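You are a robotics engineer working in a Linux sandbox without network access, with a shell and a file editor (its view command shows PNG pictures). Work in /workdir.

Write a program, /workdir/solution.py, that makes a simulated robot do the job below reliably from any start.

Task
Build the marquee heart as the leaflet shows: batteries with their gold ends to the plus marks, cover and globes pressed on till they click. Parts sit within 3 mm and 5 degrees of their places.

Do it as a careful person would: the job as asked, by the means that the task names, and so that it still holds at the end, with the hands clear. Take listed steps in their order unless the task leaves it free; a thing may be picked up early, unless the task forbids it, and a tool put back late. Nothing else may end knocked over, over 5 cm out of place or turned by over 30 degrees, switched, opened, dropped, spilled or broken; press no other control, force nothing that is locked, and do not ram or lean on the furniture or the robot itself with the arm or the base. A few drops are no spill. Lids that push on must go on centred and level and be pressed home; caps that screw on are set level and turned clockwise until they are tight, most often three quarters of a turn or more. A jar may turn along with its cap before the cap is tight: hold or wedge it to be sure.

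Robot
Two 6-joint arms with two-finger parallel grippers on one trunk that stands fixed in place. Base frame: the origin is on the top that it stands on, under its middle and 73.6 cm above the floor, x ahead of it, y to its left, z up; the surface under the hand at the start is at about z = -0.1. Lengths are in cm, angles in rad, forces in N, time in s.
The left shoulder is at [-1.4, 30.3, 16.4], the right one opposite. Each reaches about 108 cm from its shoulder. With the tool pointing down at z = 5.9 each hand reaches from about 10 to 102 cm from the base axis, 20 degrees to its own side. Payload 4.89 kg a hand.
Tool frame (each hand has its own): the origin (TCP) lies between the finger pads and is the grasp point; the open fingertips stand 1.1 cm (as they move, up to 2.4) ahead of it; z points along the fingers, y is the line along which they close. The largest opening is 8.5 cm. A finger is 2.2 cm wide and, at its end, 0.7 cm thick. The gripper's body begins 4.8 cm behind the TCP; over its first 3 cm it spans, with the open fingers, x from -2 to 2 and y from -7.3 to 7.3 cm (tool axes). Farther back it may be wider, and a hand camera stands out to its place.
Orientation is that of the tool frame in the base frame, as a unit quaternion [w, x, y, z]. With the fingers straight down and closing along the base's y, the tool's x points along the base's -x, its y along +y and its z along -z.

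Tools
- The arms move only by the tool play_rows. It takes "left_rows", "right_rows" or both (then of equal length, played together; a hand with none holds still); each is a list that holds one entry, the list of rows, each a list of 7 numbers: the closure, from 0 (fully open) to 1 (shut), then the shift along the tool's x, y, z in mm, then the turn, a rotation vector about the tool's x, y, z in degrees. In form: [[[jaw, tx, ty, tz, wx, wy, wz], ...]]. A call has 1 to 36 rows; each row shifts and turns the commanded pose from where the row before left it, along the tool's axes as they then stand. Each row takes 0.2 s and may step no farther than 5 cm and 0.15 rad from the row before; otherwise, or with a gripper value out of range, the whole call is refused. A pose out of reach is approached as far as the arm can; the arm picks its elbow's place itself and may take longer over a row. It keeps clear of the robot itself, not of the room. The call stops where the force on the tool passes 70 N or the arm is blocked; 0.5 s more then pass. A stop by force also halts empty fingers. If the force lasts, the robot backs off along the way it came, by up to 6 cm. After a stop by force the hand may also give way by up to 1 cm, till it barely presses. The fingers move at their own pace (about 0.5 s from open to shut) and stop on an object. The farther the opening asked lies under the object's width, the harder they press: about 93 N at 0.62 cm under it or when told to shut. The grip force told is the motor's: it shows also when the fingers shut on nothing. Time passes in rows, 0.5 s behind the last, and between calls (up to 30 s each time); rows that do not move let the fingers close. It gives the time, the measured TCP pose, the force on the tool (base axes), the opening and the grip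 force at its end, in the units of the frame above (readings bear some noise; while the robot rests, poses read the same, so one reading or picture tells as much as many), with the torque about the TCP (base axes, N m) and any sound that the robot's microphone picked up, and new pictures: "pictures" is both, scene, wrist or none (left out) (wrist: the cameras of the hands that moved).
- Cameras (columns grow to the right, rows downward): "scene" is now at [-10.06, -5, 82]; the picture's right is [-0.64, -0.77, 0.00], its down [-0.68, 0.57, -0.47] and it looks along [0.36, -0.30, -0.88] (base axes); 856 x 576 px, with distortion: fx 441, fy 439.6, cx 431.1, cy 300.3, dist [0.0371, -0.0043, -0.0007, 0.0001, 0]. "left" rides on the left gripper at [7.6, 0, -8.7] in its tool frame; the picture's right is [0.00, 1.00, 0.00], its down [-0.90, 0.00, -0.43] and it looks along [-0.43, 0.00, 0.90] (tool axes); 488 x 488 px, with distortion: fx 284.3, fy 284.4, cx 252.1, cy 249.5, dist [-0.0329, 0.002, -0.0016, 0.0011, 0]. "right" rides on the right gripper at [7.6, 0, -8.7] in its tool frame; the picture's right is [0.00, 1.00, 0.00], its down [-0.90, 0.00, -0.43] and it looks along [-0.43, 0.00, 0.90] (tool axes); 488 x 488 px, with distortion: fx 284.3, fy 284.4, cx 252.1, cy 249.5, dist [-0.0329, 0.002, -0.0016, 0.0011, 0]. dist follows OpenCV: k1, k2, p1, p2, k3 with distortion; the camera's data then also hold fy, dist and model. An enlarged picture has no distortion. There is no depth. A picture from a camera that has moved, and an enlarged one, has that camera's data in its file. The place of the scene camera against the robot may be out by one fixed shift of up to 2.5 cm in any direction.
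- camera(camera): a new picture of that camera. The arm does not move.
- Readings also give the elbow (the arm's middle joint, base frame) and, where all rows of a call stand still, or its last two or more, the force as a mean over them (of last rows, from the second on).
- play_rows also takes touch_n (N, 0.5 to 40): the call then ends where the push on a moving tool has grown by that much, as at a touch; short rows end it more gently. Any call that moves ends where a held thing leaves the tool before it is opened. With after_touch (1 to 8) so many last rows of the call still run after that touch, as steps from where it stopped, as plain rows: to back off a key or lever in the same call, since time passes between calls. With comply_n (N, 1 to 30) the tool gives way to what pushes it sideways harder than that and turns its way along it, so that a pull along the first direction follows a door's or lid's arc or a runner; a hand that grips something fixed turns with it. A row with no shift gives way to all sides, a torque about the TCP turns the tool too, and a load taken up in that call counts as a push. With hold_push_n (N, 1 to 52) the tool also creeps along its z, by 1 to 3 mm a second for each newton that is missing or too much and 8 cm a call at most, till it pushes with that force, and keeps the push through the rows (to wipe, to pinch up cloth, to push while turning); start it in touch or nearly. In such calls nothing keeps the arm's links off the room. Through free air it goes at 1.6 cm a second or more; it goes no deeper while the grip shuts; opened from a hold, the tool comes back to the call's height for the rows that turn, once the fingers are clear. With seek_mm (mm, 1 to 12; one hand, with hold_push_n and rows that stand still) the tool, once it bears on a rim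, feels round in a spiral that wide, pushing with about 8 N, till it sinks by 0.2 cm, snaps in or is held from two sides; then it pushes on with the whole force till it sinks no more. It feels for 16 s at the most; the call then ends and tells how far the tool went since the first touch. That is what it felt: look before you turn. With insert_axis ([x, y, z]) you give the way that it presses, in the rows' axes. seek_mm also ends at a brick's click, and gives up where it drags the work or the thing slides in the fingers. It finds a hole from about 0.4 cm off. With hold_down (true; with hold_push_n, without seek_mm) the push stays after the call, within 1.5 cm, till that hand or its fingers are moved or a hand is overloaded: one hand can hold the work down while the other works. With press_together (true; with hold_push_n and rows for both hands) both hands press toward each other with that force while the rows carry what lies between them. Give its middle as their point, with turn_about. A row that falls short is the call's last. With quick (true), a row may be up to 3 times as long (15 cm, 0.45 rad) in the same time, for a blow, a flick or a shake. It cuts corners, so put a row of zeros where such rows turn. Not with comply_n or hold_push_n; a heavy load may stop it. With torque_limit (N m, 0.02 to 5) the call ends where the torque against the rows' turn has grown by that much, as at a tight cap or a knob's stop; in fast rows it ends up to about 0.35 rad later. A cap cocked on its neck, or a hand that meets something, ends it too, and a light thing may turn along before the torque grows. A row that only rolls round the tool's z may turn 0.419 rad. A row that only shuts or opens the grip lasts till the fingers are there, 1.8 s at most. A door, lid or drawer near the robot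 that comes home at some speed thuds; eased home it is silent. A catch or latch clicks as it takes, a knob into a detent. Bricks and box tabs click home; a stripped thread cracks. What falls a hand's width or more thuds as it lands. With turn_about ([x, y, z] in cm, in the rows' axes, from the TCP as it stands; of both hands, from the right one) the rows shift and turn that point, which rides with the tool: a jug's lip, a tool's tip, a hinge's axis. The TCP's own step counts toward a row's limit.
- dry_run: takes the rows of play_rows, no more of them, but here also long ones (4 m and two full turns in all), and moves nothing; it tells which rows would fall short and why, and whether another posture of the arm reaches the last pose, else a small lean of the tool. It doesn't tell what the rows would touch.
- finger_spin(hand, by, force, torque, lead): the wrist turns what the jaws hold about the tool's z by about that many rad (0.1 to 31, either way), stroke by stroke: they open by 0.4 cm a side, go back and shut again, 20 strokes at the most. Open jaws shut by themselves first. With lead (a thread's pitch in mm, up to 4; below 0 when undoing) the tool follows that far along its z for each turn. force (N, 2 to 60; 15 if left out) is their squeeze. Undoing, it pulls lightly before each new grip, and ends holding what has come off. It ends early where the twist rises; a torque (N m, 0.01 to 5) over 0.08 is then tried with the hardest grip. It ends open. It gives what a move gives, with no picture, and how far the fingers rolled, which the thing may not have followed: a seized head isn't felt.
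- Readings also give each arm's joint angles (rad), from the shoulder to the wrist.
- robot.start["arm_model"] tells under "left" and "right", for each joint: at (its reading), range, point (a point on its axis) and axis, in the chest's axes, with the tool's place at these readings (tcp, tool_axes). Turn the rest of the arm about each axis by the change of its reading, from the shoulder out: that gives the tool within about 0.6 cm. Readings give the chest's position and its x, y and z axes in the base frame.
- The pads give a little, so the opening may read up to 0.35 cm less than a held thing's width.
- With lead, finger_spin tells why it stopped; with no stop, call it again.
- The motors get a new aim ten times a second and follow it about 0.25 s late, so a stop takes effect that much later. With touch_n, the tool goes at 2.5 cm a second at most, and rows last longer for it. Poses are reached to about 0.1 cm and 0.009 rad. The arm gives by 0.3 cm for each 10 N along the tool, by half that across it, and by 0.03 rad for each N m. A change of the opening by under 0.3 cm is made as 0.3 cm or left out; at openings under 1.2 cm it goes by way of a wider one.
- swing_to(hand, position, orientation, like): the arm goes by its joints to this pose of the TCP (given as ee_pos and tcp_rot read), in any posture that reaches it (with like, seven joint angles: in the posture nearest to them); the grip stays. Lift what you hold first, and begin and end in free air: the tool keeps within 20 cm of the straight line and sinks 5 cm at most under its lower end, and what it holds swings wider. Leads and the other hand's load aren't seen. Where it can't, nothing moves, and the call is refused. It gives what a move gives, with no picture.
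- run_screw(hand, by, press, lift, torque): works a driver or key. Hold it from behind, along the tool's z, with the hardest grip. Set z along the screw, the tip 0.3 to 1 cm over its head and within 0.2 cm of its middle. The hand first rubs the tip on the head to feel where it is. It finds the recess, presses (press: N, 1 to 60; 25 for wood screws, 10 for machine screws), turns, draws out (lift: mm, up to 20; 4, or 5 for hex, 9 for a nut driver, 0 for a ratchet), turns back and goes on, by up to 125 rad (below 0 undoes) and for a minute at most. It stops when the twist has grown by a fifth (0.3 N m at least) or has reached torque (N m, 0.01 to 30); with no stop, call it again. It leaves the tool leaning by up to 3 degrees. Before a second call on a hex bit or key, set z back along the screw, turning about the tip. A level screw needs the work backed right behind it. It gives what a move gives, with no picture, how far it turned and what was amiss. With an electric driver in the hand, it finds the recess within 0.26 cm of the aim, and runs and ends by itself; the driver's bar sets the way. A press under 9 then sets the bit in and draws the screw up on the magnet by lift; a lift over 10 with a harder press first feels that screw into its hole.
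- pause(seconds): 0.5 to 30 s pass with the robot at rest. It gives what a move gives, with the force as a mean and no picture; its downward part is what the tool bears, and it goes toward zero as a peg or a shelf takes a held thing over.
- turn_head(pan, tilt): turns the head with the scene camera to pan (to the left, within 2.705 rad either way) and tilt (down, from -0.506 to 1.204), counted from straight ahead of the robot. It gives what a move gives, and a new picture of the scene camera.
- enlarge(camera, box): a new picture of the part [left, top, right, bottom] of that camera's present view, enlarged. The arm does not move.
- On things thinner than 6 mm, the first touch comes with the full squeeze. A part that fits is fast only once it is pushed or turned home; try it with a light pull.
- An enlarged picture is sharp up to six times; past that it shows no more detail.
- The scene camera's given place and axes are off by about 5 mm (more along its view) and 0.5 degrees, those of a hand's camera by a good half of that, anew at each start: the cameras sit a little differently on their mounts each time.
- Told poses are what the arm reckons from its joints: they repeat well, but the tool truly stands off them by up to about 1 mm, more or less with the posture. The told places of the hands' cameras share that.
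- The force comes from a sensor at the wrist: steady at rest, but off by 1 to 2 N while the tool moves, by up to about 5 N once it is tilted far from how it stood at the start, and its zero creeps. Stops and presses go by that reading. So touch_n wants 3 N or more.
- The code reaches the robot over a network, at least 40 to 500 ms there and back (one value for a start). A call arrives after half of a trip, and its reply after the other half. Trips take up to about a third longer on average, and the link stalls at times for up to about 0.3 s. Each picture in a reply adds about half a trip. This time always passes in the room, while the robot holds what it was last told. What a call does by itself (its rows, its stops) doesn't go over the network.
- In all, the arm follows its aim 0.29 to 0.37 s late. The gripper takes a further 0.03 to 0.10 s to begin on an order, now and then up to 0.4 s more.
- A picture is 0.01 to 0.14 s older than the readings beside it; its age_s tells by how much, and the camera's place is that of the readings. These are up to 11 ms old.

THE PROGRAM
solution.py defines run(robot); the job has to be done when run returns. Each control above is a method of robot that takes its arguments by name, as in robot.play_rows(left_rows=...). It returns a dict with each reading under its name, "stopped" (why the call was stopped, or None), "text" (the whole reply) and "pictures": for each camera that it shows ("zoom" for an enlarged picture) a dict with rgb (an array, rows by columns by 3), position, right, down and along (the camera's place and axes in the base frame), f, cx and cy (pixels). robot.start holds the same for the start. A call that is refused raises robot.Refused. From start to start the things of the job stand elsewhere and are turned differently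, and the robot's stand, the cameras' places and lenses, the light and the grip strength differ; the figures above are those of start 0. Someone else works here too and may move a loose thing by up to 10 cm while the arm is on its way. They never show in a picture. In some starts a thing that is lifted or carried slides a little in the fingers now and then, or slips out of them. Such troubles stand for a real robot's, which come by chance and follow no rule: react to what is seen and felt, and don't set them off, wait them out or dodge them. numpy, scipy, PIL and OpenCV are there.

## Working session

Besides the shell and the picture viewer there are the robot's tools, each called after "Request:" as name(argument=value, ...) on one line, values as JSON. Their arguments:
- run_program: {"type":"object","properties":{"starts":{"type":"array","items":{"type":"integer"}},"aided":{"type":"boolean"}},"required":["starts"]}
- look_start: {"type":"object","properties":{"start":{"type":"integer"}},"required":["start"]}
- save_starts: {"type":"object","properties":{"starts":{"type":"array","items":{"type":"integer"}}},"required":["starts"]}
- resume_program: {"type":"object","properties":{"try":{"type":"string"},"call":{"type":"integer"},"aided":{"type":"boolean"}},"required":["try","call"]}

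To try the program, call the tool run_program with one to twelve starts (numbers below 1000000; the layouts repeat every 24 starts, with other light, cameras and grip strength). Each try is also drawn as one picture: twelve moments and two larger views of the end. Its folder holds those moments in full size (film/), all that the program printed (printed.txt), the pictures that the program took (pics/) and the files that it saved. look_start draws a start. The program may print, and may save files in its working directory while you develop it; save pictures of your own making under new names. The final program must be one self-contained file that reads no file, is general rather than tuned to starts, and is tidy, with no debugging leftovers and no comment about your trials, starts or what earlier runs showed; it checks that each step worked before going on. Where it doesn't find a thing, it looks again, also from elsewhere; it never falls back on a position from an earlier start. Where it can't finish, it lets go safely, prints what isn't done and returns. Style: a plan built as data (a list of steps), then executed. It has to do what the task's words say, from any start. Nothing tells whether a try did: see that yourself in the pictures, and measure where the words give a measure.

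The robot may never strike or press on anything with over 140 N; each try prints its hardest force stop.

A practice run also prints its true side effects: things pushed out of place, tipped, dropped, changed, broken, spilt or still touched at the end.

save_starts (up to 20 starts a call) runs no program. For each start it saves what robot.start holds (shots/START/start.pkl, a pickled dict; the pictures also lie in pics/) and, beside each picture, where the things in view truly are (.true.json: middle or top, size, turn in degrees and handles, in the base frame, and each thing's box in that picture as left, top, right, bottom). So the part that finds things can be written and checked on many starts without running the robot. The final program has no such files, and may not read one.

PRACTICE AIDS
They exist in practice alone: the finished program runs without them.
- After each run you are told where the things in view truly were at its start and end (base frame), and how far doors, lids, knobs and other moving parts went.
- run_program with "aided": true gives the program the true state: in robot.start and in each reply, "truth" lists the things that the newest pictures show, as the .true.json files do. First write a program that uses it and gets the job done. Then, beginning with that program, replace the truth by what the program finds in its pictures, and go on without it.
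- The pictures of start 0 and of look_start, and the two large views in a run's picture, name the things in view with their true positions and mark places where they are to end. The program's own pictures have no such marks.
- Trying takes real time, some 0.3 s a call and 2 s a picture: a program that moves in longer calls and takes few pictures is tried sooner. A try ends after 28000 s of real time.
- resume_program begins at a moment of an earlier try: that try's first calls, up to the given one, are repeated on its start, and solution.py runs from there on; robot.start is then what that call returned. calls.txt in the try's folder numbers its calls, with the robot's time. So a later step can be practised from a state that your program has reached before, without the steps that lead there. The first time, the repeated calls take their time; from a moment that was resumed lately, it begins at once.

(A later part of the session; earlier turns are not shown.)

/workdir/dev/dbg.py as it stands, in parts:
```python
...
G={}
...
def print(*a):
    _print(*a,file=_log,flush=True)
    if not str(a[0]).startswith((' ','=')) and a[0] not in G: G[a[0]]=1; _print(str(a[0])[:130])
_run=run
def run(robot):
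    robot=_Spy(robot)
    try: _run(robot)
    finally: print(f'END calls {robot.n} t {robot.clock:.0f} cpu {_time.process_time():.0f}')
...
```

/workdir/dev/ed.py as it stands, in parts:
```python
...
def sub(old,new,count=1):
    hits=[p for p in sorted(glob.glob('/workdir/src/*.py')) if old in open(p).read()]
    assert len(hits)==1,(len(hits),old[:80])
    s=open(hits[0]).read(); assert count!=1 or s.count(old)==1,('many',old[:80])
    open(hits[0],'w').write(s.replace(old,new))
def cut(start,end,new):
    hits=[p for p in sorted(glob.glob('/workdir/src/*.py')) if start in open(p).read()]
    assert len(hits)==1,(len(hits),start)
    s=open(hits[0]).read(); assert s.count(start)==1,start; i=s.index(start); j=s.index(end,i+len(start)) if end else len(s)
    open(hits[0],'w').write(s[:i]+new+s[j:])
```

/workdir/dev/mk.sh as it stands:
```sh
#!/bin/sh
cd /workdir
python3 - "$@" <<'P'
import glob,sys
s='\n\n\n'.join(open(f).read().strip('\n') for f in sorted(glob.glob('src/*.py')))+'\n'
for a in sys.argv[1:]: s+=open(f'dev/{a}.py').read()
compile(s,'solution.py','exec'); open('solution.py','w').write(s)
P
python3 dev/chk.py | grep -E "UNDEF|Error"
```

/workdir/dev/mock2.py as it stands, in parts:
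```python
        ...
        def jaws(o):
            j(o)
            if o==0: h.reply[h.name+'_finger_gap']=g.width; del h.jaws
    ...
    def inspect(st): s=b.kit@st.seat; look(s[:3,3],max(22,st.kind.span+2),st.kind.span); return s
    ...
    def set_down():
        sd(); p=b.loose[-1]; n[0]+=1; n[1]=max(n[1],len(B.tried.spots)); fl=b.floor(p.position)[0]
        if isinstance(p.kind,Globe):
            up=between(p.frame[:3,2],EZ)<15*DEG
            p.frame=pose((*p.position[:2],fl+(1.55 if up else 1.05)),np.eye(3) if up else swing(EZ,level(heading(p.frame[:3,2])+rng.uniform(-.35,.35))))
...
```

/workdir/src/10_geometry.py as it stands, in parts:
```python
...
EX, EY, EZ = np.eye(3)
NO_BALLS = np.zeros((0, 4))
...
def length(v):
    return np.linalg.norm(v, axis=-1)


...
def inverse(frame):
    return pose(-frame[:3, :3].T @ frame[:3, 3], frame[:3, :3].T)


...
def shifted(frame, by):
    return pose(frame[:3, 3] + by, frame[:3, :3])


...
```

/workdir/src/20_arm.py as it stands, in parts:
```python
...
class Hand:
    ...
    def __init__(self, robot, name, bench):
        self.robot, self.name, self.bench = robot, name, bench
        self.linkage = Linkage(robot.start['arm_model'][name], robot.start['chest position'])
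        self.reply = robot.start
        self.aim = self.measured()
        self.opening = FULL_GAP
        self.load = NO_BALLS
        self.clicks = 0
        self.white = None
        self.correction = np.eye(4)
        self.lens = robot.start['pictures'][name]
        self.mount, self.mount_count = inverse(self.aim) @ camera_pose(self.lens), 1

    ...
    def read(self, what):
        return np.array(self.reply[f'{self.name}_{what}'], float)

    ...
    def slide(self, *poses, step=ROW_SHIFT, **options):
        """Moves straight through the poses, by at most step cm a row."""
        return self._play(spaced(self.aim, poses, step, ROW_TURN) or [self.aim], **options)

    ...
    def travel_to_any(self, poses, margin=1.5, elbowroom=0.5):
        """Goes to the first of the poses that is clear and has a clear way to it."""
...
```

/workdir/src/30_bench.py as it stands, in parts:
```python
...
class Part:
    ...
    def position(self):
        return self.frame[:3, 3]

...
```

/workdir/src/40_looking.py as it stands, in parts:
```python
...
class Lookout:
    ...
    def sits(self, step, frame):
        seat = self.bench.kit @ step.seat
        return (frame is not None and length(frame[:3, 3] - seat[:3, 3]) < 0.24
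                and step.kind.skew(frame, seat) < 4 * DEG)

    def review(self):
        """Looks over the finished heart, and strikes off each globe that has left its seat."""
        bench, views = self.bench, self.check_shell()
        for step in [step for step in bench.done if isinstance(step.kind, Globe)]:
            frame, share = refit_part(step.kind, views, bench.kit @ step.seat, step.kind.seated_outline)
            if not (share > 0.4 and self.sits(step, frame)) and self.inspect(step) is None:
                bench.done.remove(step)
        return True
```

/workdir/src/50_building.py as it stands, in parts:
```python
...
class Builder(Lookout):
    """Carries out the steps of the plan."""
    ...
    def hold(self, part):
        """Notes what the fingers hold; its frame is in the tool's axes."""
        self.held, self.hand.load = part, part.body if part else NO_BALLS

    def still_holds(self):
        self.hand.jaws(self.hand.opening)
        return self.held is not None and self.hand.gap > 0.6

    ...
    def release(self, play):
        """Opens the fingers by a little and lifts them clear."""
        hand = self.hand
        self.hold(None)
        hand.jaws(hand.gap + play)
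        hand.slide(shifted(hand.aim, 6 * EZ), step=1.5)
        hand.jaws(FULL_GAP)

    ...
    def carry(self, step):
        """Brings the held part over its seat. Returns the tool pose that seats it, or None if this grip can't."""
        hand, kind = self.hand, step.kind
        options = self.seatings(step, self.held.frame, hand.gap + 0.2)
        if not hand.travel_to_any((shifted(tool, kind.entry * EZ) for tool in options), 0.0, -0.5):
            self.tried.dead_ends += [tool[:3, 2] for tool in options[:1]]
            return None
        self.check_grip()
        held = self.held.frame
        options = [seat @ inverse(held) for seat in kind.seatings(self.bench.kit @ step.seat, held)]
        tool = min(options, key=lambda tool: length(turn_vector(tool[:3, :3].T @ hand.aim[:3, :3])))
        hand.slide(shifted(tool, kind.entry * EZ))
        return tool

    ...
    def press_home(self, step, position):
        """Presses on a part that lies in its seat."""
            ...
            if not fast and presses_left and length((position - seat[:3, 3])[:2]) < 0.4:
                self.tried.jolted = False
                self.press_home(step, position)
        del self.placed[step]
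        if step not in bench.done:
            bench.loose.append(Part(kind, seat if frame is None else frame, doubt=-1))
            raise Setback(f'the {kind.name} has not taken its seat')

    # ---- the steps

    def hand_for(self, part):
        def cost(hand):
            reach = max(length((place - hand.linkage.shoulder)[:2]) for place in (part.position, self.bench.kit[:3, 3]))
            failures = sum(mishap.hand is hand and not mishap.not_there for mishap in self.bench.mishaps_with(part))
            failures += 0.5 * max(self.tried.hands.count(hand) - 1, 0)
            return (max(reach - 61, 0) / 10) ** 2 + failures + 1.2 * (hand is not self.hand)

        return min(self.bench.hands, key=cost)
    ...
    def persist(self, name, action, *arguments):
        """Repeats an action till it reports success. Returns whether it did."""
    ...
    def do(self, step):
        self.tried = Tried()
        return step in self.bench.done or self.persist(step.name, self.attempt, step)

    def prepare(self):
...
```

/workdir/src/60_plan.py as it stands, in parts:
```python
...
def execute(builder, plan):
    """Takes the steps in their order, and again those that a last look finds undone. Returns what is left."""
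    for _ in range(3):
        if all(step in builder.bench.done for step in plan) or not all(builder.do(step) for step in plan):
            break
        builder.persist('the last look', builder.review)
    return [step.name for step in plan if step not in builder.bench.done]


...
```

```bash
cd /workdir && cat dev/ed.py && sed -n '/^class Bench/,/def furniture/p' src/30_bench.py && grep -n "^class \|^BATTERY\|^COVER\|^FACE\|GLOBE =" src/25_kit.py && grep -n "placed\|jolted\|clicks" src/*.py dev/mock2.py dev/sm.py | cut -c1-170; cat dev/sm.py
```

```text
import glob
def sub(old,new,count=1):
    hits=[p for p in sorted(glob.glob('/workdir/src/*.py')) if old in open(p).read()]
    assert len(hits)==1,(len(hits),old[:80])
    s=open(hits[0]).read(); assert count!=1 or s.count(old)==1,('many',old[:80])
    open(hits[0],'w').write(s.replace(old,new))
def cut(start,end,new):
    hits=[p for p in sorted(glob.glob('/workdir/src/*.py')) if start in open(p).read()]
    assert len(hits)==1,(len(hits),start)
    s=open(hits[0]).read(); assert s.count(start)==1,start; i=s.index(start); j=s.index(end,i+len(start)) if end else len(s)
    open(hits[0],'w').write(s[:i]+new+s[j:])
class Bench:
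    """What the robot knows of its workplace, and the steps that are done.

    kit is the kit's frame as the shell has it, and board the same frame as the board under it has it.
    """

    def __init__(self, robot):
        self.left, self.right = self.hands = [Hand(robot, name, self) for name in ('left', 'right')]
        self.kit = self.board = self.leaflet = None
        self.plus_marks, self.loose, self.done, self.mishaps = [], [], [], []

    def other(self, hand):
        return self.left if hand is self.right else self.right

    def fitted(self):
        return [Part(step.kind, self.kit @ step.seat, measured=True) for step in self.done]

    def is_fitted(self, kind):
        return any(step.kind is kind for step in self.done)

    def move_kit(self, kit):
        """The shell can shift a little between its pegs, or ride up on one; any other move is the board's."""
        self.kit = kit
        if length(kit[:2, 3] - self.board[:2, 3]) > 0.6 and between(kit[:3, 2], EZ) < 1.5 * DEG:
            self.board = kit

    def off_board(self, points):
        return beyond(BOARD_MIDDLE, BOARD_HALF, apply(inverse(self.board), points))

    def floor(self, points):
        """The height of what lies under each point: table, board, shell or face."""
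        points = np.atleast_2d(points)
        if self.kit is None:
            return np.full(len(points), 15.0)
        z = self.board[2, 3] - BOARD_THICKNESS * (self.off_board(points) > 0.15)
        local = apply(inverse(self.kit), points)
        near = np.flatnonzero(length(local[:, :2]) < 13.5)
        inside = near[depth_in(RIM_INSIDE, local[near]) > 0]
        z[inside] = points[inside, 2] - local[inside, 2] + (FACE_TOP if self.is_fitted(FACE) else SHELL_FLOOR)
        return z

    def furniture(self):
34:BATTERY_AXIS, COVER_TOP, FACE_TOP, GLOBE_MIDDLE = 1.46, 2.65, 3.86, 5.43
64:class Pinch:
74:class Kind:
111:class Globe(Kind):
168:class Battery(Kind):
208:class Cover(Kind):
229:class Face(Kind):
255:WHITE_GLOBE, YELLOW_GLOBE = Globe('white globe', WHITE), Globe('yellow globe', YELLOW)
256:BATTERY, COVER, FACE = Battery(), Cover(), Face()
src/20_arm.py:137:        self.clicks = 0
src/20_arm.py:300:        self.clicks += sum(line.startswith('heard') and ('snap' in line or 'click' in line)
src/25_kit.py:85:    cell, least_share, clicks, rolls, symmetry, skews = 0.15, 0.4, True, False, 1, (0,)
src/25_kit.py:234:    cell, clicks = 0.45, False
src/25_kit.py:264:def fit_part(kind, views, guesses, misplaced, rivals=()):
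src/25_kit.py:267:    misplaced(frame) tells by how much a pose is impossible. rivals are earlier fits.
src/25_kit.py:270:        return fit[1] + contrast(kind, views, fit[0]) - 2 * max(misplaced(fit[0]), 0)
src/50_building.py:63:        self.jolted = False                 # whether a stop may have pulled the part out again after its click
src/50_building.py:72:        self.placed = {}                    # steps whose part lies in its seat unchecked, with the clicks heard before
src/50_building.py:288:    def press(self, kind, home, rest_force, limit, clicks):
src/50_building.py:298:            clicked = hand.clicks > clicks or not kind.clicks
src/50_building.py:314:        hand, kind, clicks = self.hand, step.kind, self.hand.clicks
src/50_building.py:323:            if not touched and hand.clicks == clicks:
src/50_building.py:325:            if hand.clicks > clicks or hand.aim[2, 3] < tool[2, 3] + kind.caught:
src/50_building.py:326:                self.press(kind, tool[2, 3], rest_force, LIGHT_PUSH, clicks)
src/50_building.py:336:        clicks = hand.clicks
src/50_building.py:340:            self.press(kind, home, rest_force, FULL_PUSH if kind.clicks else LIGHT_PUSH, clicks)
src/50_building.py:351:            sits, clicked = self.sits(step, frame), kind.clicks and self.hand.clicks > self.placed[step]
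src/50_building.py:353:            fast = clicked and not self.tried.jolted
src/50_building.py:354:            if (sits and (fast or not kind.clicks)) or (not presses_left and (clicked or down)):
src/50_building.py:358:                self.tried.jolted = False
src/50_building.py:360:        del self.placed[step]
src/50_building.py:391:        tool, clicks = self.carry(step), self.hand.clicks
src/50_building.py:398:            if self.hand.clicks == clicks and self.still_holds():
src/50_building.py:400:            self.tried.jolted = True
src/50_building.py:401:        self.placed[step] = clicks
src/50_building.py:410:        if step not in self.placed:
dev/mock2.py:32:    B.approach=approach; B.insert=lambda st,tool:B.hand.slide(tool); B.press=lambda *a:setattr(B.hand,'clicks',B.hand.clicks+1)
# summary of logs: sm.py 013 [verbose]
import sys,glob,re,numpy as np
for d in sorted(glob.glob('runs/'+sys.argv[1].replace('_','_start')+('*' if '_' not in sys.argv[1] else '')),key=lambda d:int(d.split('start')[1])):
    out=[];step='';n=0;sd=0;ph=[];snaps=0;F=0;worst=0;end='NO END'
    for l in open(d+'/log.txt'):
        l=l.rstrip()
        if l.startswith('=='): w=l.split(' call')[0].split(); step=''.join(x[0] for x in w[1:] if x!='the'); continue
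        m=re.match(r'\s+(\d+) (\w+) ([a-z ]+) ([\d.]+) at \[(.*)\] moved \[(.*)\] ([\d.]+)deg',l)
        if m:
            mv=np.linalg.norm(np.array(m[6].split(),float)); sh=float(m[4]); a=float(m[7]); who=m[2]
            if who=='inspect': worst=max(worst,mv)
            if sh<.55 or (who in('check_grip','pick') and (mv>.15 or a>(12 if 'globe' in m[3] else 2))) or (who=='inspect' and mv>.13): out.append(f'{step}:{who[:7]}#{m[1]}({sh:.2f},{mv:.2f},{a:.0f}d)')
        elif ' insert ' in l: n=0; ins=l.split()[0]
        elif l.startswith('    touch'):
            n+=1
            if n==2: out.append('')
            if n>=2: out[-1]=f'{step}:touch*{n}#{ins}'
        elif 'SET DOWN' in l: sd+=1
        elif 'PRESS HOME' in l: ph.append(step)
        elif l.startswith('    press'): F=max([F]+[int(x) for x in re.findall(r'/(\d+)N',l)])
        elif 'heard: snap' in l: snaps+=1
        elif l.startswith('END'): end=l[4:]
        elif '[call' in l: out.append(f'\n     {step}:'+l.strip()[:170]) if 'dry_run' not in l else (out.append('dry') if out[-1:]!=['dry'] else 0)
        elif ' shell ' in l and l.startswith(' '):
            if float(l.split()[3])<.65: out.append(f'{step}:shell#{l.split()[0]}({l.split()[3]})')
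        elif not l.startswith(' '): out.append('\n     !'+l[:150])
    print(d.split('start')[1],f'(L{int(d.split("start")[1])%24})',end,f'last {step} snaps {snaps} setdown {sd} home {",".join(ph)} F {F} worst {worst:.2f} |',' '.join(out)[:int(sys.argv[2]) if len(sys.argv)>2 else 900])
```

```bash
cd /workdir && cat > dev/t.py <<'E'
from ed import *
sub("""        self.load = NO_BALLS
        self.clicks = 0
""","""        self.load = NO_BALLS
""")
sub("""        self.clicks += sum(line.startswith('heard') and ('snap' in line or 'click' in line)
                           for line in self.reply['text'].splitlines())
""","""        sounds = ' '.join(line for line in self.reply['text'].splitlines() if line.startswith('heard'))
        self.bench.clicks += sounds.count('snap') + sounds.count('click') - sounds.count('pop')
""")
sub("""        self.plus_marks, self.loose, self.done, self.mishaps = [], [], [], []
""","""        self.plus_marks, self.loose, self.done, self.mishaps = [], [], [], []
        self.clicks = 0                     # how many parts were heard to click in, and not to pop out again
""")
sub("""    def move_kit(self, kit):
""","""    def clicks_due(self):
        return sum(step.kind.clicks for step in self.done)

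    def move_kit(self, kit):
""")
sub("""    def review(self):
""","""    def is_down(self, step, frame):
        return self.sits(step, frame) and frame[2, 3] < (self.bench.kit @ step.seat)[2, 3] + 0.08

    def review(self):
""")
sub("clicked = hand.clicks > clicks or not kind.clicks","clicked = self.bench.clicks > clicks or not kind.clicks")
sub("""        hand, kind, clicks = self.hand, step.kind, self.hand.clicks
        rest_force = hand.read('force')
""","""        hand, kind = self.hand, step.kind
        rest_force, clicks = hand.read('force'), self.bench.clicks
""")
sub("""            if not touched and hand.clicks == clicks:
""","""            clicked = self.bench.clicks > clicks
            if not (touched or clicked):
""")
sub("if hand.clicks > clicks or hand.aim[2, 3]","if clicked or hand.aim[2, 3]")
sub("        clicks = hand.clicks\n","        clicks = self.bench.clicks\n")
sub("""kind.clicks and self.hand.clicks > self.placed[step]
            down = sits and position[2] < seat[2, 3] + 0.08
""","""kind.clicks and bench.clicks > self.placed[step]
""")
sub("(not presses_left and (clicked or down))","(not presses_left and (clicked or self.is_down(step, frame)))")
sub("tool, clicks = self.carry(step), self.hand.clicks","tool, clicks = self.carry(step), self.bench.clicks")
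sub("if self.hand.clicks == clicks and self.still_holds():","if self.bench.clicks <= clicks and self.still_holds():")
sub("""    # ---- the steps
""",'''    def refasten(self, step):
        """Where a part beside this one has popped out, finds it and presses it home again, or strikes it off."""
        bench = self.bench
        others = [other for other in bench.done if other is not step and type(other.kind) is type(step.kind)]
        others.sort(key=lambda other: length(other.seat[:3, 3] - step.seat[:3, 3]))
        while others and bench.clicks < bench.clicks_due():
            other = others.pop(0)
            frame = self.inspect(other)
            if frame is None:
                bench.done.remove(other)
            elif not self.is_down(other, frame):
                self.press_home(other, frame[:3, 3])
        bench.clicks = bench.clicks_due()
        return True

    # ---- the steps
''')
sub("""        return step in self.bench.done or self.persist(step.name, self.attempt, step)
""","""        return self.persist(step.name, self.attempt, step) and self.persist(step.name, self.refasten, step)
""")
cut('    """Takes the steps in their order, and again those','\n\ndef run(robot)','''    """Takes the steps in their order, and again those that are later found undone. Returns what is left."""
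    def left():
        return [step for step in plan if step not in builder.bench.done]

    for _ in range(2 * len(plan)):
        if not left() or not builder.do(left()[0]):
            break
        if not left():
            builder.persist('the last look', builder.review)
    return [step.name for step in left()]
''')
E
python3 dev/t.py && sed -n '/def furniture/,/def mishaps_with/p' src/30_bench.py; sed -n '/def check_shell/,/def inspect/p' src/40_looking.py | head -120; cat dev/mock2.py
```

```text
    def furniture(self):
        """Balls that cover all that stands fast."""
        if self.kit is None:
            return HEAD_STAND
        return np.vstack([HEAD_STAND, carried(self.kit, SHELL_BODY), carried(self.board, BOARD_BODY),
                          carried(self.board, WALLS), carried(self.leaflet, LEAFLET_BODY),
                          *(part.body for part in self.fitted() if part.kind is not BATTERY)])

    def clutter(self, but=None):
        """Balls that cover the loose parts, save those that are most likely not there."""
        return np.vstack([NO_BALLS] + [part.body for part in self.loose if part is not but and part.doubt < 1.3])

    def obstacles(self, hand):
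        return np.vstack([self.furniture(), self.other(hand).outline(), self.clutter()])

    def in_sight(self, eye, target):
        """Whether nothing that stands fast, and neither arm's base, hides the target."""
        bases = [balls(np.linspace(hand.linkage.shoulder * (1, 1, 0), hand.linkage.shoulder + 4 * EZ, 6), 7.0)
                 for hand in self.hands]
        line = target + np.arange(1.8, length(eye - target), 0.8)[:, None] * unit(eye - target)
        return ball_gap(balls(line, 0.7), np.vstack([self.furniture(), *bases])) > 0

    def on_leaflet(self, eye, point):
        sheet = np.append(LEAFLET_HALF, 0.1)
        eye, point = apply(inverse(self.leaflet), [eye, point])
        return bool(behind_box(eye, point + 0.04 * (point - eye), -sheet, sheet))

    def before_shell(self, eye, point):
        eye, point = apply(inverse(self.kit), [eye, point])
        line = [eye + (point - eye) * (z - eye[2]) / (point[2] - eye[2]) for z in (point[2], SHELL_RIM)]
        return depth_in(RIM_OUTSIDE, line).max() > -0.5

    def sightings(self, view, missing=None):
        """The loose parts that a view shows. A kind that is missing is looked for more eagerly."""
        found, charts = [], {}
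        for kind, z in product(KINDS, (0.7, FACE_TOP + 1) if self.is_fitted(FACE) else (0.7,)):
            charts[z, kind.cell] = charts.get((z, kind.cell)) or Chart(view, self.kit[2, 3] + z, kind.cell)
            for frame, score in charts[z, kind.cell].matches(kind.plan, kind.yaws, 0.33 if kind is missing else 0.48):
                if kind is BATTERY and not has_its_colours(kind, view, frame):
                    frame = nudged(frame, (0, 0, 0, 0, 0, np.pi))
                if not view.shows(frame[:3, 3], 6) or not has_its_colours(kind, view, frame):
                    continue
                height = self.floor(frame[:3, 3])[0] + kind.rest
                position = view.on_level(view.project(frame[:3, 3]), height)
                on_shell = self.before_shell(view.eye, position)
                if (abs(height - frame[2, 3]) < 2
                        and beyond(TABLE_MIDDLE, TABLE_HALF, apply(inverse(self.board), position)) < 0
                        and not self.on_leaflet(view.eye, position)
                        and (kind is missing or self.is_fitted(FACE) or not on_shell)
                        and not any(other.hides(position, view.eye) for other in found + self.fitted())):
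                    on_fixture = (on_shell or ball_gap(balls(position, 0.2), self.furniture()) < 0
                                  or any(length((position - hand.linkage.shoulder)[:2]) < 14 for hand in self.hands))
                    doubt = (5 * max(0.7 - score, 0) + 1.5 * (on_fixture and kind is not FACE)
                             + 0.015 * max(self.off_board(position), 0))
                    found.append(Part(kind, pose(position, frame[:3, :3]), doubt=doubt))
        return found

    def note(self, parts):
        """Adds sightings to the loose parts; one that lies where a like part is known is that part."""
        for part in parts:
            for old in self.loose[:]:
                if old.kind is part.kind and old not in parts and old.is_near(part.position):
                    self.loose.remove(old)
                    part.doubt = min(part.doubt, old.doubt)
            self.loose.append(part)

    def mishaps_with(self, part):
    def check_shell(self):
        """Measures the shell again; if it is not where it was, looks for it."""
        views, centre = [], apply(self.bench.kit, (0, 0, SHELL_RIM + 2))
        for _ in range(2):
            if self.turn_to(centre, 28, 24, views):
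                views.append(self.hand.picture(centre, 28))
        if not self.follow_shell(views, lift=0.1):
            self.find_shell()
            self.calibrate()
        return views

    def take_over(self, hand):
        """Makes this hand the working one, if it can measure the shell."""
        before = self.hand
        self.park(self.bench.other(hand), self.bench.kit[1, 3])
        if hand is before:
            return
        try:
            self.hand = hand
            if hand.white is None:
                self.calibrate()
            else:
                self.check_shell()
        except Setback:
            self.hand = before
            self.park(hand, self.bench.kit[1, 3])
            raise

    def turn_to(self, target, distance, span, apart=()):
        """Brings the camera where it sees span cm round the target, from another side than these views."""
        bench, hand = self.bench, self.hand
        now = heading(hand.aim[:3, 1]) - np.pi / 2
        ways = sorted(product((0, 45, -45, 90, -90, 135, -135, 180), (25, 0, 48), (-22, 22, 0), (0, 7, 16)),
                      key=lambda way: abs(way[0]) / 60 + abs(way[1] - 25) / 30 + (way[2] == 0) / 4 + way[3] / 7)

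        def poses():
            for yaw, lean, aside, more in ways:
                tool = hand.viewpoint(target, distance + more, now + yaw * DEG, lean * DEG, aside * DEG)
                view = hand.view_from(tool)
                if (all(between(view.eye - target, other.eye - target) > 30 * DEG for other in apart)
                        and view.shows(target + ring(0.4 * span)).all() and bench.in_sight(view.eye, target)):
                    yield tool

        return any(hand.travel_to_any(poses(), 2.0, elbowroom) for elbowroom in (2.5, 0.5))

    def survey(self, spots, missing=None):
        """Looks at each spot of the table, or only till a part of the missing kind shows."""
        bench = self.bench
        for spot in spots:
            target = apply(bench.board, (*spot, 0))
            if self.turn_to(target + 5 * EZ, 27, 28):
                bench.note(bench.sightings(self.hand.picture(target), missing))
            if any(part.kind is missing and bench.doubt(part) < 0.5 for part in bench.loose):
                return

    def find(self, kind):
        """The most promising loose part of a kind; searches the table if none is known."""
        bench = self.bench
        if not any(part.kind is kind and bench.doubt(part) < 2 for part in bench.loose):
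            here = apply(inverse(bench.kit), self.hand.aim[:3, 3])[:2]
            self.survey([here, *sorted(SURVEY + WIDER_SURVEY, key=lambda spot: length(spot - here))], kind)
        known = [part for part in bench.loose if part.kind is kind]
        if not known:
            raise Setback(f'no {kind.name} is to be seen')
        return min(known, key=lambda part: bench.doubt(part) + 0.01 * length(part.position - bench.kit[:3, 3]))

    def study(self, part):
        """Measures a loose part from two sides, and notes its neighbours."""
        bench, hand, kind, views = self.bench, self.hand, part.kind, []
        for _ in range(2):
            if not self.turn_to(part.position, max(20, kind.span + 2), kind.span, views):
                raise Setback(f'the {hand.name} hand cannot look at the {kind.name}')
            if not views:
                seen = bench.sightings(hand.picture(part.position, kind.span + 20))
                same = [other for other in seen if other.kind is kind and other.is_near(part.position)]
                part.frame = same[0].frame if same else part.frame
                bench.loose = [old for old in bench.loose if length(old.position - part.position) > 6]
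                bench.note([other for other in seen if other not in same[:1]])
            views.append(hand.picture(part.position, kind.span))
        frame = seek_part(kind, views, part.frame, bench.floor(part.position + ring(kind.span / 3)).min())
        if frame is None:
            raise NotThere(f'no {kind.name} lies where one was seen')
        part.frame, part.measured, part.doubt = frame, True, 0.0
        for mishap in bench.mishaps_with(part):
            mishap.not_there = False
        bench.note([part])

    def inspect(self, step):
"""Whole-plan logic mock (perception stubbed): python3 dev/mock2.py seed0 seed1"""
import L
from mock import *
from mc import sample,REG
REG[WHITE_GLOBE]=((-9,18),(-48,4))
L.refit_part=lambda kind,views,f,*a:(f,1.)
def test(seed,verbose=False):
    rng=np.random.default_rng(seed); B,lay=make(rng); b=B.bench; t=time.time(); ev=[]
    L.print=lambda s:ev.append(s)
    b.loose=[somepart(rng,B,FACE)]
    for kind in [COVER,BATTERY,BATTERY]+[WHITE_GLOBE]*5+[YELLOW_GLOBE]*5:
        while True:
            p=sample(rng,B,WHITE_GLOBE if isinstance(kind,Globe) else kind); p.kind=kind; p.measured=False
            if ball_gap(p.body,b.clutter())>.3 and -depth_in(RIM_OUTSIDE,[apply(inverse(b.kit),p.position)])[0]>1.5: b.loose.append(p); break
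    for h in b.hands: h.picture=lambda *a,h=h:h.view_from(h.aim)
    def look(p,d,s):
        vs=[]
        for _ in range(2):
            if not B.turn_to(p,d,s,vs): raise Setback(f'{B.hand.name} cannot look')
            vs.append(B.hand.view_from(B.hand.aim))
    def study(part): look(part.position,max(20,part.kind.span+2),part.kind.span); part.measured=True
    def cal(): look(b.kit[:3,3]+6*EZ,28,24); B.hand.white=1
    B.study=study; B.calibrate=B.check_shell=cal; B.check_grip=lambda:None; B.review=lambda:True; B.survey=lambda *a:None; B.hand.white=1
    ap=B.approach
    def approach(part,st):
        g=ap(part,st); h=B.hand; j=h.jaws
        if verbose: ev.append(f'[{st.name} {h.name} {apply(inverse(b.kit),part.position).round(1)} {att(g.tool)} c{g.cost:.1f}]')
        def jaws(o):
            j(o)
            if o==0: h.reply[h.name+'_finger_gap']=g.width; del h.jaws
        h.jaws=jaws; return g
    B.approach=approach; B.insert=lambda st,tool:B.hand.slide(tool); B.press=lambda *a:setattr(B.hand,'clicks',B.hand.clicks+1)
    def inspect(st): s=b.kit@st.seat; look(s[:3,3],max(22,st.kind.span+2),st.kind.span); return s
    B.inspect=inspect; sd=B.set_down; n=[0,0]
    def set_down():
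        sd(); p=b.loose[-1]; n[0]+=1; n[1]=max(n[1],len(B.tried.spots)); fl=b.floor(p.position)[0]
        if isinstance(p.kind,Globe):
            up=between(p.frame[:3,2],EZ)<15*DEG
            p.frame=pose((*p.position[:2],fl+(1.55 if up else 1.05)),np.eye(3) if up else swing(EZ,level(heading(p.frame[:3,2])+rng.uniform(-.35,.35))))
    B.set_down=set_down
    left=execute(B,make_plan(b.plus_marks)); B.persist('w',B.withdraw)
    u=[f'{e} x{ev.count(e)}' for e in dict.fromkeys(ev)]
    print(seed,lay,'%.0fs'%(time.time()-t),'setdowns',n,'FAIL '+left[0]+str([apply(inverse(b.kit),p.position).round(1).tolist() for p in b.loose if p.kind.name in left[0]]) if left else 'ok',u if verbose else u[:3],flush=True)
if __name__=='__main__':
    for s in range(int(sys.argv[1]),int(sys.argv[2])): test(s,len(sys.argv)>3)
```

```bash
cd /workdir && cat > dev/t.py <<'E'
from ed import *
sub("""self.persist(step.name, self.attempt, step) and self.persist(step.name, self.refasten, step)
""","""self.persist(step.name, self.attempt, step)
""")
sub("""        if not left() or not builder.do(left()[0]):
            break
""","""        step = next(iter(left()), None)
        if step is None or not builder.do(step):
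            break
        builder.persist(step.name, builder.refasten, step)
""")
E
python3 dev/t.py
sed -i "s/setattr(B.hand,'clicks',B.hand.clicks+1)/setattr(b,'clicks',b.clicks+1)/" dev/mock2.py
cat > dev/pop.py <<'E'

# ---- fault injection: unlatch globes on purpose
_ins=Builder.insert
def _insert(s,st,t):
    _ins(s,st,t)
    if st.name not in G:
        G[st.name]=(s.hand,s.hand.aim)
        if st.name=='white globe 2':
            print('  INJECT own pop'); s.hand.slide(shifted(s.hand.aim,.5*EZ))
Builder.insert=_insert
_sec=Builder.secure
def _secure(s,st):
    _sec(s,st)
    victim={'white globe 4':'white globe 3','yellow globe 2':'yellow globe 1'}.get(st.name)
    if victim and ('v',victim) not in G and G[victim][0] is s.hand:
        G['v',victim]=1; h,t=G[victim]; print('  INJECT pop of',victim)
        h.jaws(2.9)
        if h.travel_to_any([shifted(t,5*EZ)],0,-.5):
            h.slide(t,touch_n=7); h.jaws(2.1); h.jaws(0); h.slide(shifted(t,.6*EZ),step=.1)
            if victim=='yellow globe 1':
                h.slide(shifted(t,6*EZ),step=1); step=[x for x in s.bench.done if x.name==victim][0]
                s.hold(Part(step.kind,inverse(t)@s.bench.kit@step.seat,measured=True)); s.set_down(); s.bench.loose.pop()
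            else: s.release(.5)
Builder.secure=_secure
E
sh dev/mk.sh; python3 dev/chk.py; cat src/60_plan.py | sed -n 22,50p; timeout 500 python3 dev/mock2.py 0 3; sh dev/mk.sh dbg pop
```

```text
unknown attrs: ['Refused', 'start']
unused attrs/methods: []

def execute(builder, plan):
    """Takes the steps in their order, and again those that are later found undone. Returns what is left."""
    def left():
        return [step for step in plan if step not in builder.bench.done]

    for _ in range(2 * len(plan)):
        step = next(iter(left()), None)
        if step is None or not builder.do(step):
            break
        builder.persist(step.name, builder.refasten, step)
        if not left():
            builder.persist('the last look', builder.review)
    return [step.name for step in left()]


def run(robot):
    builder = Builder(robot)
    left = ['batteries', 'cover', 'face', 'globes']
    if builder.persist('looking round', builder.prepare):
        left = execute(builder, make_plan(builder.bench.plus_marks))
    builder.persist('withdrawing', builder.withdraw)
    print('Not done: ' + ', '.join(left) if left else 'The marquee heart is built.')
0 (30.9, -40.6, 6) 89s setdowns [3, 1] FAIL yellow globe 5[[10.2, 0.5, 1.0]] ['yellow globe 1: the right hand has no room to grip the yellow globe x1', 'yellow globe 5: the right hand has no room to grip the yellow globe x11', 'yellow globe 5: the yellow globe needed more room x3']
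1 (30.5, 5.4, -1) 21s setdowns [5, 1] ok []
2 (29.8, -43.6, 3) 18s setdowns [6, 1] ok []
```

Request:
run_program(starts=[144,49])

```text
start 144: the program ran to its end; ended at 1488 s after 871 calls; force stops 0; side effects: none; picture: runs/035_start144/film.png
truly, at the start (base frame, cm): heart face middle [31.7, -13.7, 2.7], turned -31.0 degrees; battery middle [24.1, -63.4, 1.5], turned 89.0 degrees; battery cover middle [22.4, -73.6, 1.3], turned -17.0 degrees; bulb globe middle [36.2, -73.1, 1.9], turned 8.0 degrees; bulb globe middle [28.4, -62.0, 1.9], turned 24.0 degrees; bulb globe middle [45.4, -54.8, 1.9], turned -30.0 degrees; bulb globe middle [27.7, -81.9, 1.9], turned -94.0 degrees; bulb globe middle [32.3, -69.6, 2.1], turned -92.0 degrees; bulb globe middle [44.5, -87.6, 1.9], turned 179.0 degrees; bulb globe middle [42.8, -71.1, 1.9], turned 92.0 degrees; bulb globe middle [47.5, -80.4, 0.9], turned -50.0 degrees; bulb globe middle [38.3, -62.9, 1.9], turned -155.0 degrees; heart shell middle [31.5, -46.8, 3.2], turned -92.0 degrees; project board middle [31.2, -46.8, 1.0], turned -92.0 degrees; marquee heart leaflet middle [58.0, -47.9, 13.2], turned -92.0 degrees; blue shorts middle [12.5, 15.9, 3.1], its own corners (two of the hem, then the upper outer ends) [[8.1, 17.5, 0.1], [8.8, 4.7, 0.1], [19.7, 3.8, 0.5], [22.6, 16.8, 0.2]], the middle of its top edge [14.7, 8.1, 0.1], 19% lying open
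truly, at the end (base frame, cm): heart face middle [35.9, -43.0, 6.8], turned -103.0 degrees; bulb globe middle [39.3, -53.6, 7.2], turned 59.0 degrees; bulb globe middle [41.0, -27.3, 1.9], turned 140.0 degrees; bulb globe middle [33.5, -38.4, 7.2], turned -103.0 degrees; bulb globe middle [27.4, -82.0, 1.9], turned -154.0 degrees; bulb globe middle [24.6, -75.2, 1.8], turned -137.0 degrees; bulb globe middle [41.2, -44.4, 7.2], turned -94.0 degrees; bulb globe middle [48.3, -80.3, 1.1], turned -9.0 degrees; bulb globe middle [43.7, -35.4, 7.2], turned 110.0 degrees; bulb globe middle [34.6, -51.1, 7.2], turned 48.0 degrees; blue shorts middle [12.5, 15.9, 3.1], its own corners (two of the hem, then the upper outer ends) [[8.1, 17.5, 0.1], [8.8, 4.7, 0.1], [19.7, 3.8, 0.5], [22.6, 16.8, 0.2]], the middle of its top edge [14.7, 8.1, 0.1], 19% lying open
yellow globe 1: the right hand has no room to grip the yellow globe
yellow globe 1: the yellow globe needed more room
yellow globe 1: no yellow globe lies where one was seen
Not done: yellow globe 1, yellow globe 3, yellow globe 4, yellow globe 5
END calls 871 t 1488 cpu 227

start 49: the program ran to its end; ended at 1846 s after 1051 calls; force stops 0; side effects: none; picture: runs/035_start49/film.png
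truly, at the start (base frame, cm): heart face middle [30.3, -12.3, 1.9], turned -7.0 degrees; battery middle [13.9, -81.6, 0.4], turned -172.0 degrees; battery middle [39.0, -66.3, 0.7], turned 0.0 degrees; battery cover middle [17.0, -75.2, 0.5], turned 61.0 degrees; bulb globe middle [31.2, -72.7, 1.0], turned -37.0 degrees; bulb globe middle [46.3, -39.7, 1.0], turned 169.0 degrees; bulb globe middle [45.5, -66.0, 1.0], turned 8.0 degrees; bulb globe middle [38.8, -91.6, 0.1], turned 164.0 degrees; bulb globe middle [30.3, -67.2, 1.0], turned 53.0 degrees; bulb globe middle [39.1, -80.4, 1.0], turned -172.0 degrees; bulb globe middle [44.7, -72.4, 1.0], turned 155.0 degrees; bulb globe middle [40.8, -86.4, 1.0], turned 161.0 degrees; bulb globe middle [30.8, -60.5, 1.0], turned -163.0 degrees; heart shell middle [32.3, -45.2, 2.4], turned -91.0 degrees; project board middle [32.0, -45.2, 0.1], turned -91.0 degrees; marquee heart leaflet middle [60.0, -45.6, 12.4], turned -91.0 degrees
truly, at the end (base frame, cm): heart face middle [37.0, -38.5, 6.0], turned -89.0 degrees; bulb globe middle [42.9, -47.8, 6.4], turned 84.0 degrees; bulb globe middle [44.7, -22.5, 1.0], turned -166.0 degrees; bulb globe middle [33.5, -34.6, 6.4], turned -13.0 degrees; bulb globe middle [38.9, -92.2, 0.1], turned 145.0 degrees; bulb globe middle [33.7, -42.6, 6.4], turned 27.0 degrees; bulb globe middle [33.5, -75.9, 1.0], turned -58.0 degrees; bulb globe middle [42.4, -38.4, 6.4], turned -85.0 degrees; bulb globe middle [38.8, -67.3, 1.0], turned 18.0 degrees; bulb globe middle [42.5, -29.1, 6.4], turned -141.0 degrees; bulb globe middle [37.8, -46.6, 6.4], turned 74.0 degrees; blue shorts middle [12.3, 17.2, 2.3], its own corners (two of the hem, then the upper outer ends) [[7.8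, 18.7, -0.8], [8.7, 6.0, -0.8], [19.6, 5.3, -0.3], [22.4, 18.3, -0.6]], the middle of its top edge [14.6, 9.5, -0.8], 19% lying open
yellow globe 1: the right hand has no room to grip the yellow globe
yellow globe 1: the yellow globe needed more room
Not done: yellow globe 1, yellow globe 3, yellow globe 4, yellow globe 5
END calls 1051 t 1846 cpu 251
```

```bash
cd /workdir && for s in 144 49; do echo "### $s"; grep -v dry_run runs/035_start$s/log.txt | grep -A13 "INJECT" | cut -c1-190; done
```

```text
### 144
  INJECT own pop
  304 follow_shell shell 1.00 [ 32.26 -46.72   0.78] moved [0.02 0.1  0.  ] [ 0.   -0.    0.22]
  303 inspect white globe 0.91 at [-3.99  4.01  5.43] moved [-0.02 -0.   -0.  ] 0.3deg tilt 0
== white globe 3 call 307 t 445 cpu 26
  310 study white globe 1.00 at [ 11.36 -24.08   1.07] moved [0.   0.   0.02] 11.2deg tilt 91
  316 grip right yaw -99 lean 50 roll 0 w 2.10 open 3.30 cost 0.71
  317 pick white globe 1.00 at [ 11.4  -24.07   1.08] moved [0.05 0.01 0.  ] 0.6deg tilt 90
  323 check_grip white globe 0.93 at [-0.51  0.02  1.8 ] moved [-0.04  0.02 -0.02] 1.6deg tilt 89
  325 check_grip white globe 0.90 at [-0.52  0.03  1.8 ] moved [-0.01  0.01 -0.  ] 0.8deg tilt 1
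  326 insert yaw 81 lean -40 roll -1 gap 2.0
    touch True [0.   0.   0.64]
    touch True [-0.06  0.1   0.59]
    touch True [ 0.06 -0.1   0.2 ]
   [call 336 play_rows] ['heard: snap']
--
  INJECT pop of white globe 3
== white globe 5 call 394 t 590 cpu 31
  397 study white globe 1.00 at [  2.83 -45.39   0.21] moved [ 0.01 -0.    0.03] 10.8deg tilt 76
  402 grip right yaw 129 lean 45 roll 0 w 2.10 open 3.30 cost 0.54
  403 pick white globe 1.00 at [  2.86 -45.42   0.22] moved [ 0.03 -0.03  0.01] 1.9deg tilt 78
  409 check_grip white globe 0.73 at [-0.49  0.02  1.8 ] moved [-0.02  0.02 -0.02] 2.1deg tilt 76
  414 check_grip white globe 0.97 at [-0.49  0.03  1.79] moved [-0.01  0.01 -0.01] 1.9deg tilt 2
  415 insert yaw 77 lean -33 roll -0 gap 2.0
    touch True [0.   0.   0.72]
   [call 420 play_rows] ['heard: snap']
    touch True [-0.06  0.1  -0.  ]
    press -0.00 -0.00/3N(1,1) -0.01/11N(1,4) -0.00/1N(1,0)
  429 follow_shell shell 0.99 [ 32.39 -46.71   0.78] moved [0.07 0.08 0.  ] [0.   0.   0.21]
  428 inspect white globe 0.97 at [5.15 9.34 5.42] moved [-0.04 -0.01 -0.01] 0.2deg tilt 0
--
  INJECT pop of yellow globe 1
  545 SET DOWN
   [call 547 play_rows] ['heard: pop']
  557 follow_shell shell 0.09 [ 32.5  -46.82   0.78] moved [0.15 0.01 0.  ] [-0.   -0.   -0.11]
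  557 follow_shell shell 0.16 [ 32.9  -45.04   1.73] moved [0.55 1.79 0.96] [ 3.66 -0.64 -6.25]
  562 follow_shell shell 0.10 [ 32.22 -46.78   0.75] moved [-0.13  0.04 -0.03] [-0.   -0.    0.25]
  562 follow_shell shell 0.17 [ 31.61 -45.84   1.44] moved [-0.73  0.98  0.66] [ 1.23 10.83 -4.91]
  566 find_shell shell 1.00 [ 36.47 -43.14   2.52] moved [-0.07  0.19  2.12] [-0.01  0.04 -1.35]
  569 calibrate shell 0.97 [ 36.54 -43.21   2.05] moved [ 0.07 -0.07 -0.47] [ 0.07 -0.08 -0.05]
  556 inspect white globe 0.96 at [ 5.17 -9.4   5.35] moved [-0.02 -0.05 -0.08] 0.0deg tilt 0
  585 inspect white globe 0.96 at [-3.96 -4.03  5.36] moved [ 0.01 -0.02 -0.07] 0.4deg tilt 0
  593 follow_shell shell 0.97 [ 36.55 -43.25   2.05] moved [ 0.04 -0.04 -0.  ] [-0.    0.   -0.01]
  592 inspect white globe 0.96 at [4.85 0.01 5.37] moved [ 0.    0.01 -0.06] 0.7deg tilt 1
  599 follow_shell shell 0.96 [ 36.52 -43.2    2.05] moved [-0.02  0.05  0.  ] [ 0.    0.   -0.02]
### 49
  INJECT own pop
  277 inspect white globe 0.91 at [-3.99  4.03  5.46] moved [-0.02  0.02  0.03] 0.3deg tilt 0
== white globe 3 call 281 t 406 cpu 22
  285 study white globe 1.00 at [ 12.67 -27.18   1.11] moved [ 0.   -0.    0.01] 3.9deg tilt 90
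  291 grip right yaw -41 lean 50 roll 0 w 2.15 open 3.35 cost 1.79
  292 pick white globe 1.00 at [ 12.71 -27.19   1.1 ] moved [ 0.04 -0.01 -0.01] 0.1deg tilt 90
  298 check_grip white globe 0.91 at [-0.51  0.02  1.8 ] moved [-0.04  0.02 -0.02] 0.9deg tilt 90
  298 SET DOWN
  308 study white globe 1.00 at [ -7.75 -34.09   1.03] moved [-0.    0.    0.01] 7.3deg tilt 90
  312 grip right yaw -47 lean 50 roll 0 w 2.10 open 3.30 cost 0.69
  313 pick white globe 1.00 at [ -7.78 -34.07   1.04] moved [-0.03  0.02  0.01] 0.4deg tilt 89
  319 check_grip white globe 1.00 at [-0.4   0.02  1.87] moved [0.06 0.02 0.04] 0.8deg tilt 90
  321 check_grip white globe 0.91 at [-0.4   0.02  1.87] moved [ 0.01  0.   -0.  ] 0.9deg tilt 0
  322 insert yaw 76 lean -41 roll -0 gap 2.05
--
  INJECT pop of white globe 3
== white globe 5 call 399 t 598 cpu 32
  402 study white globe 1.00 at [ -5.95 -43.62   0.18] moved [ 0.   -0.    0.01] 25.9deg tilt 124
  406 grip right yaw 75 lean 45 roll 0 w 2.95 open 4.15 cost 3.52
  407 pick white globe 0.98 at [ -5.92 -43.61   0.18] moved [0.03 0.01 0.  ] 0.1deg tilt 124
  413 check_grip white globe 0.81 at [-0.53  0.22  1.79] moved [-0.06  0.22  0.03] 2.7deg tilt 124
  413 SET DOWN
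  422 study white globe 1.00 at [ -7.86 -34.19   1.07] moved [-0.    0.    0.01] 0.4deg tilt 91
  427 grip right yaw -30 lean 50 roll 0 w 2.10 open 3.30 cost 0.71
  428 pick white globe 1.00 at [ -7.88 -34.19   1.07] moved [-0.02 -0.01  0.01] 1.1deg tilt 90
  434 check_grip white globe 1.00 at [-0.49  0.02  1.8 ] moved [-0.03  0.02 -0.02] 0.5deg tilt 89
  437 check_grip white globe 0.97 at [-0.5   0.03  1.79] moved [-0.    0.01 -0.01] 1.1deg tilt 1
  438 insert yaw 82 lean -40 roll 0 gap 1.98
    touch True [0.   0.   0.14]
--
  INJECT pop of yellow globe 1
  575 SET DOWN
   [call 576 play_rows] ['heard: pop']
  589 follow_shell shell 0.09 [ 33.05 -45.1   -0.  ] moved [-0.05  0.01 -0.  ] [-0.   -0.    0.43]
  589 follow_shell shell 0.07 [ 33.12 -44.73  -1.05] moved [ 0.01  0.38 -1.05] [ 9.45  2.01 -0.95]
  596 follow_shell shell 0.07 [ 32.97 -45.1   -0.03] moved [-0.13  0.01 -0.03] [-0.    0.   -0.44]
  596 follow_shell shell 0.17 [ 32.6  -42.9    0.64] moved [-0.5   2.22  0.64] [ 7.53 -2.81 -4.08]
  600 find_shell shell 1.00 [ 37.62 -38.44   1.66] moved [ 0.01 -0.03  1.26] [-0.01  0.02  0.06]
  603 calibrate shell 0.96 [ 37.7  -38.43   1.25] moved [ 0.08  0.01 -0.4 ] [ 0.05 -0.06  0.02]
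  588 inspect white globe 0.00 at [ 5.19 -9.35  5.43] moved [0. 0. 0.] 0.0deg tilt 0
== white globe 4 call 615 t 956 cpu 53
  672 survey w[-40, -13]? w[-10, 1]? w[-48, 1]? w[5, -9]? f[4, -1]? w[-48, 39]? w[-52, 0]? y[1, -42] y[5, 17] w[30, -29]? y[3, -48] y[1, -53] leaflet [20.16 -7.01 11.95]
  677 study white globe 0.97 at [ 5.15 -9.4   5.47] moved [-0.01 -0.    0.01] 16.8deg tilt 0
  683 grip right yaw -83 lean 35 roll 0 w 2.10 open 3.30 cost 0.88
```

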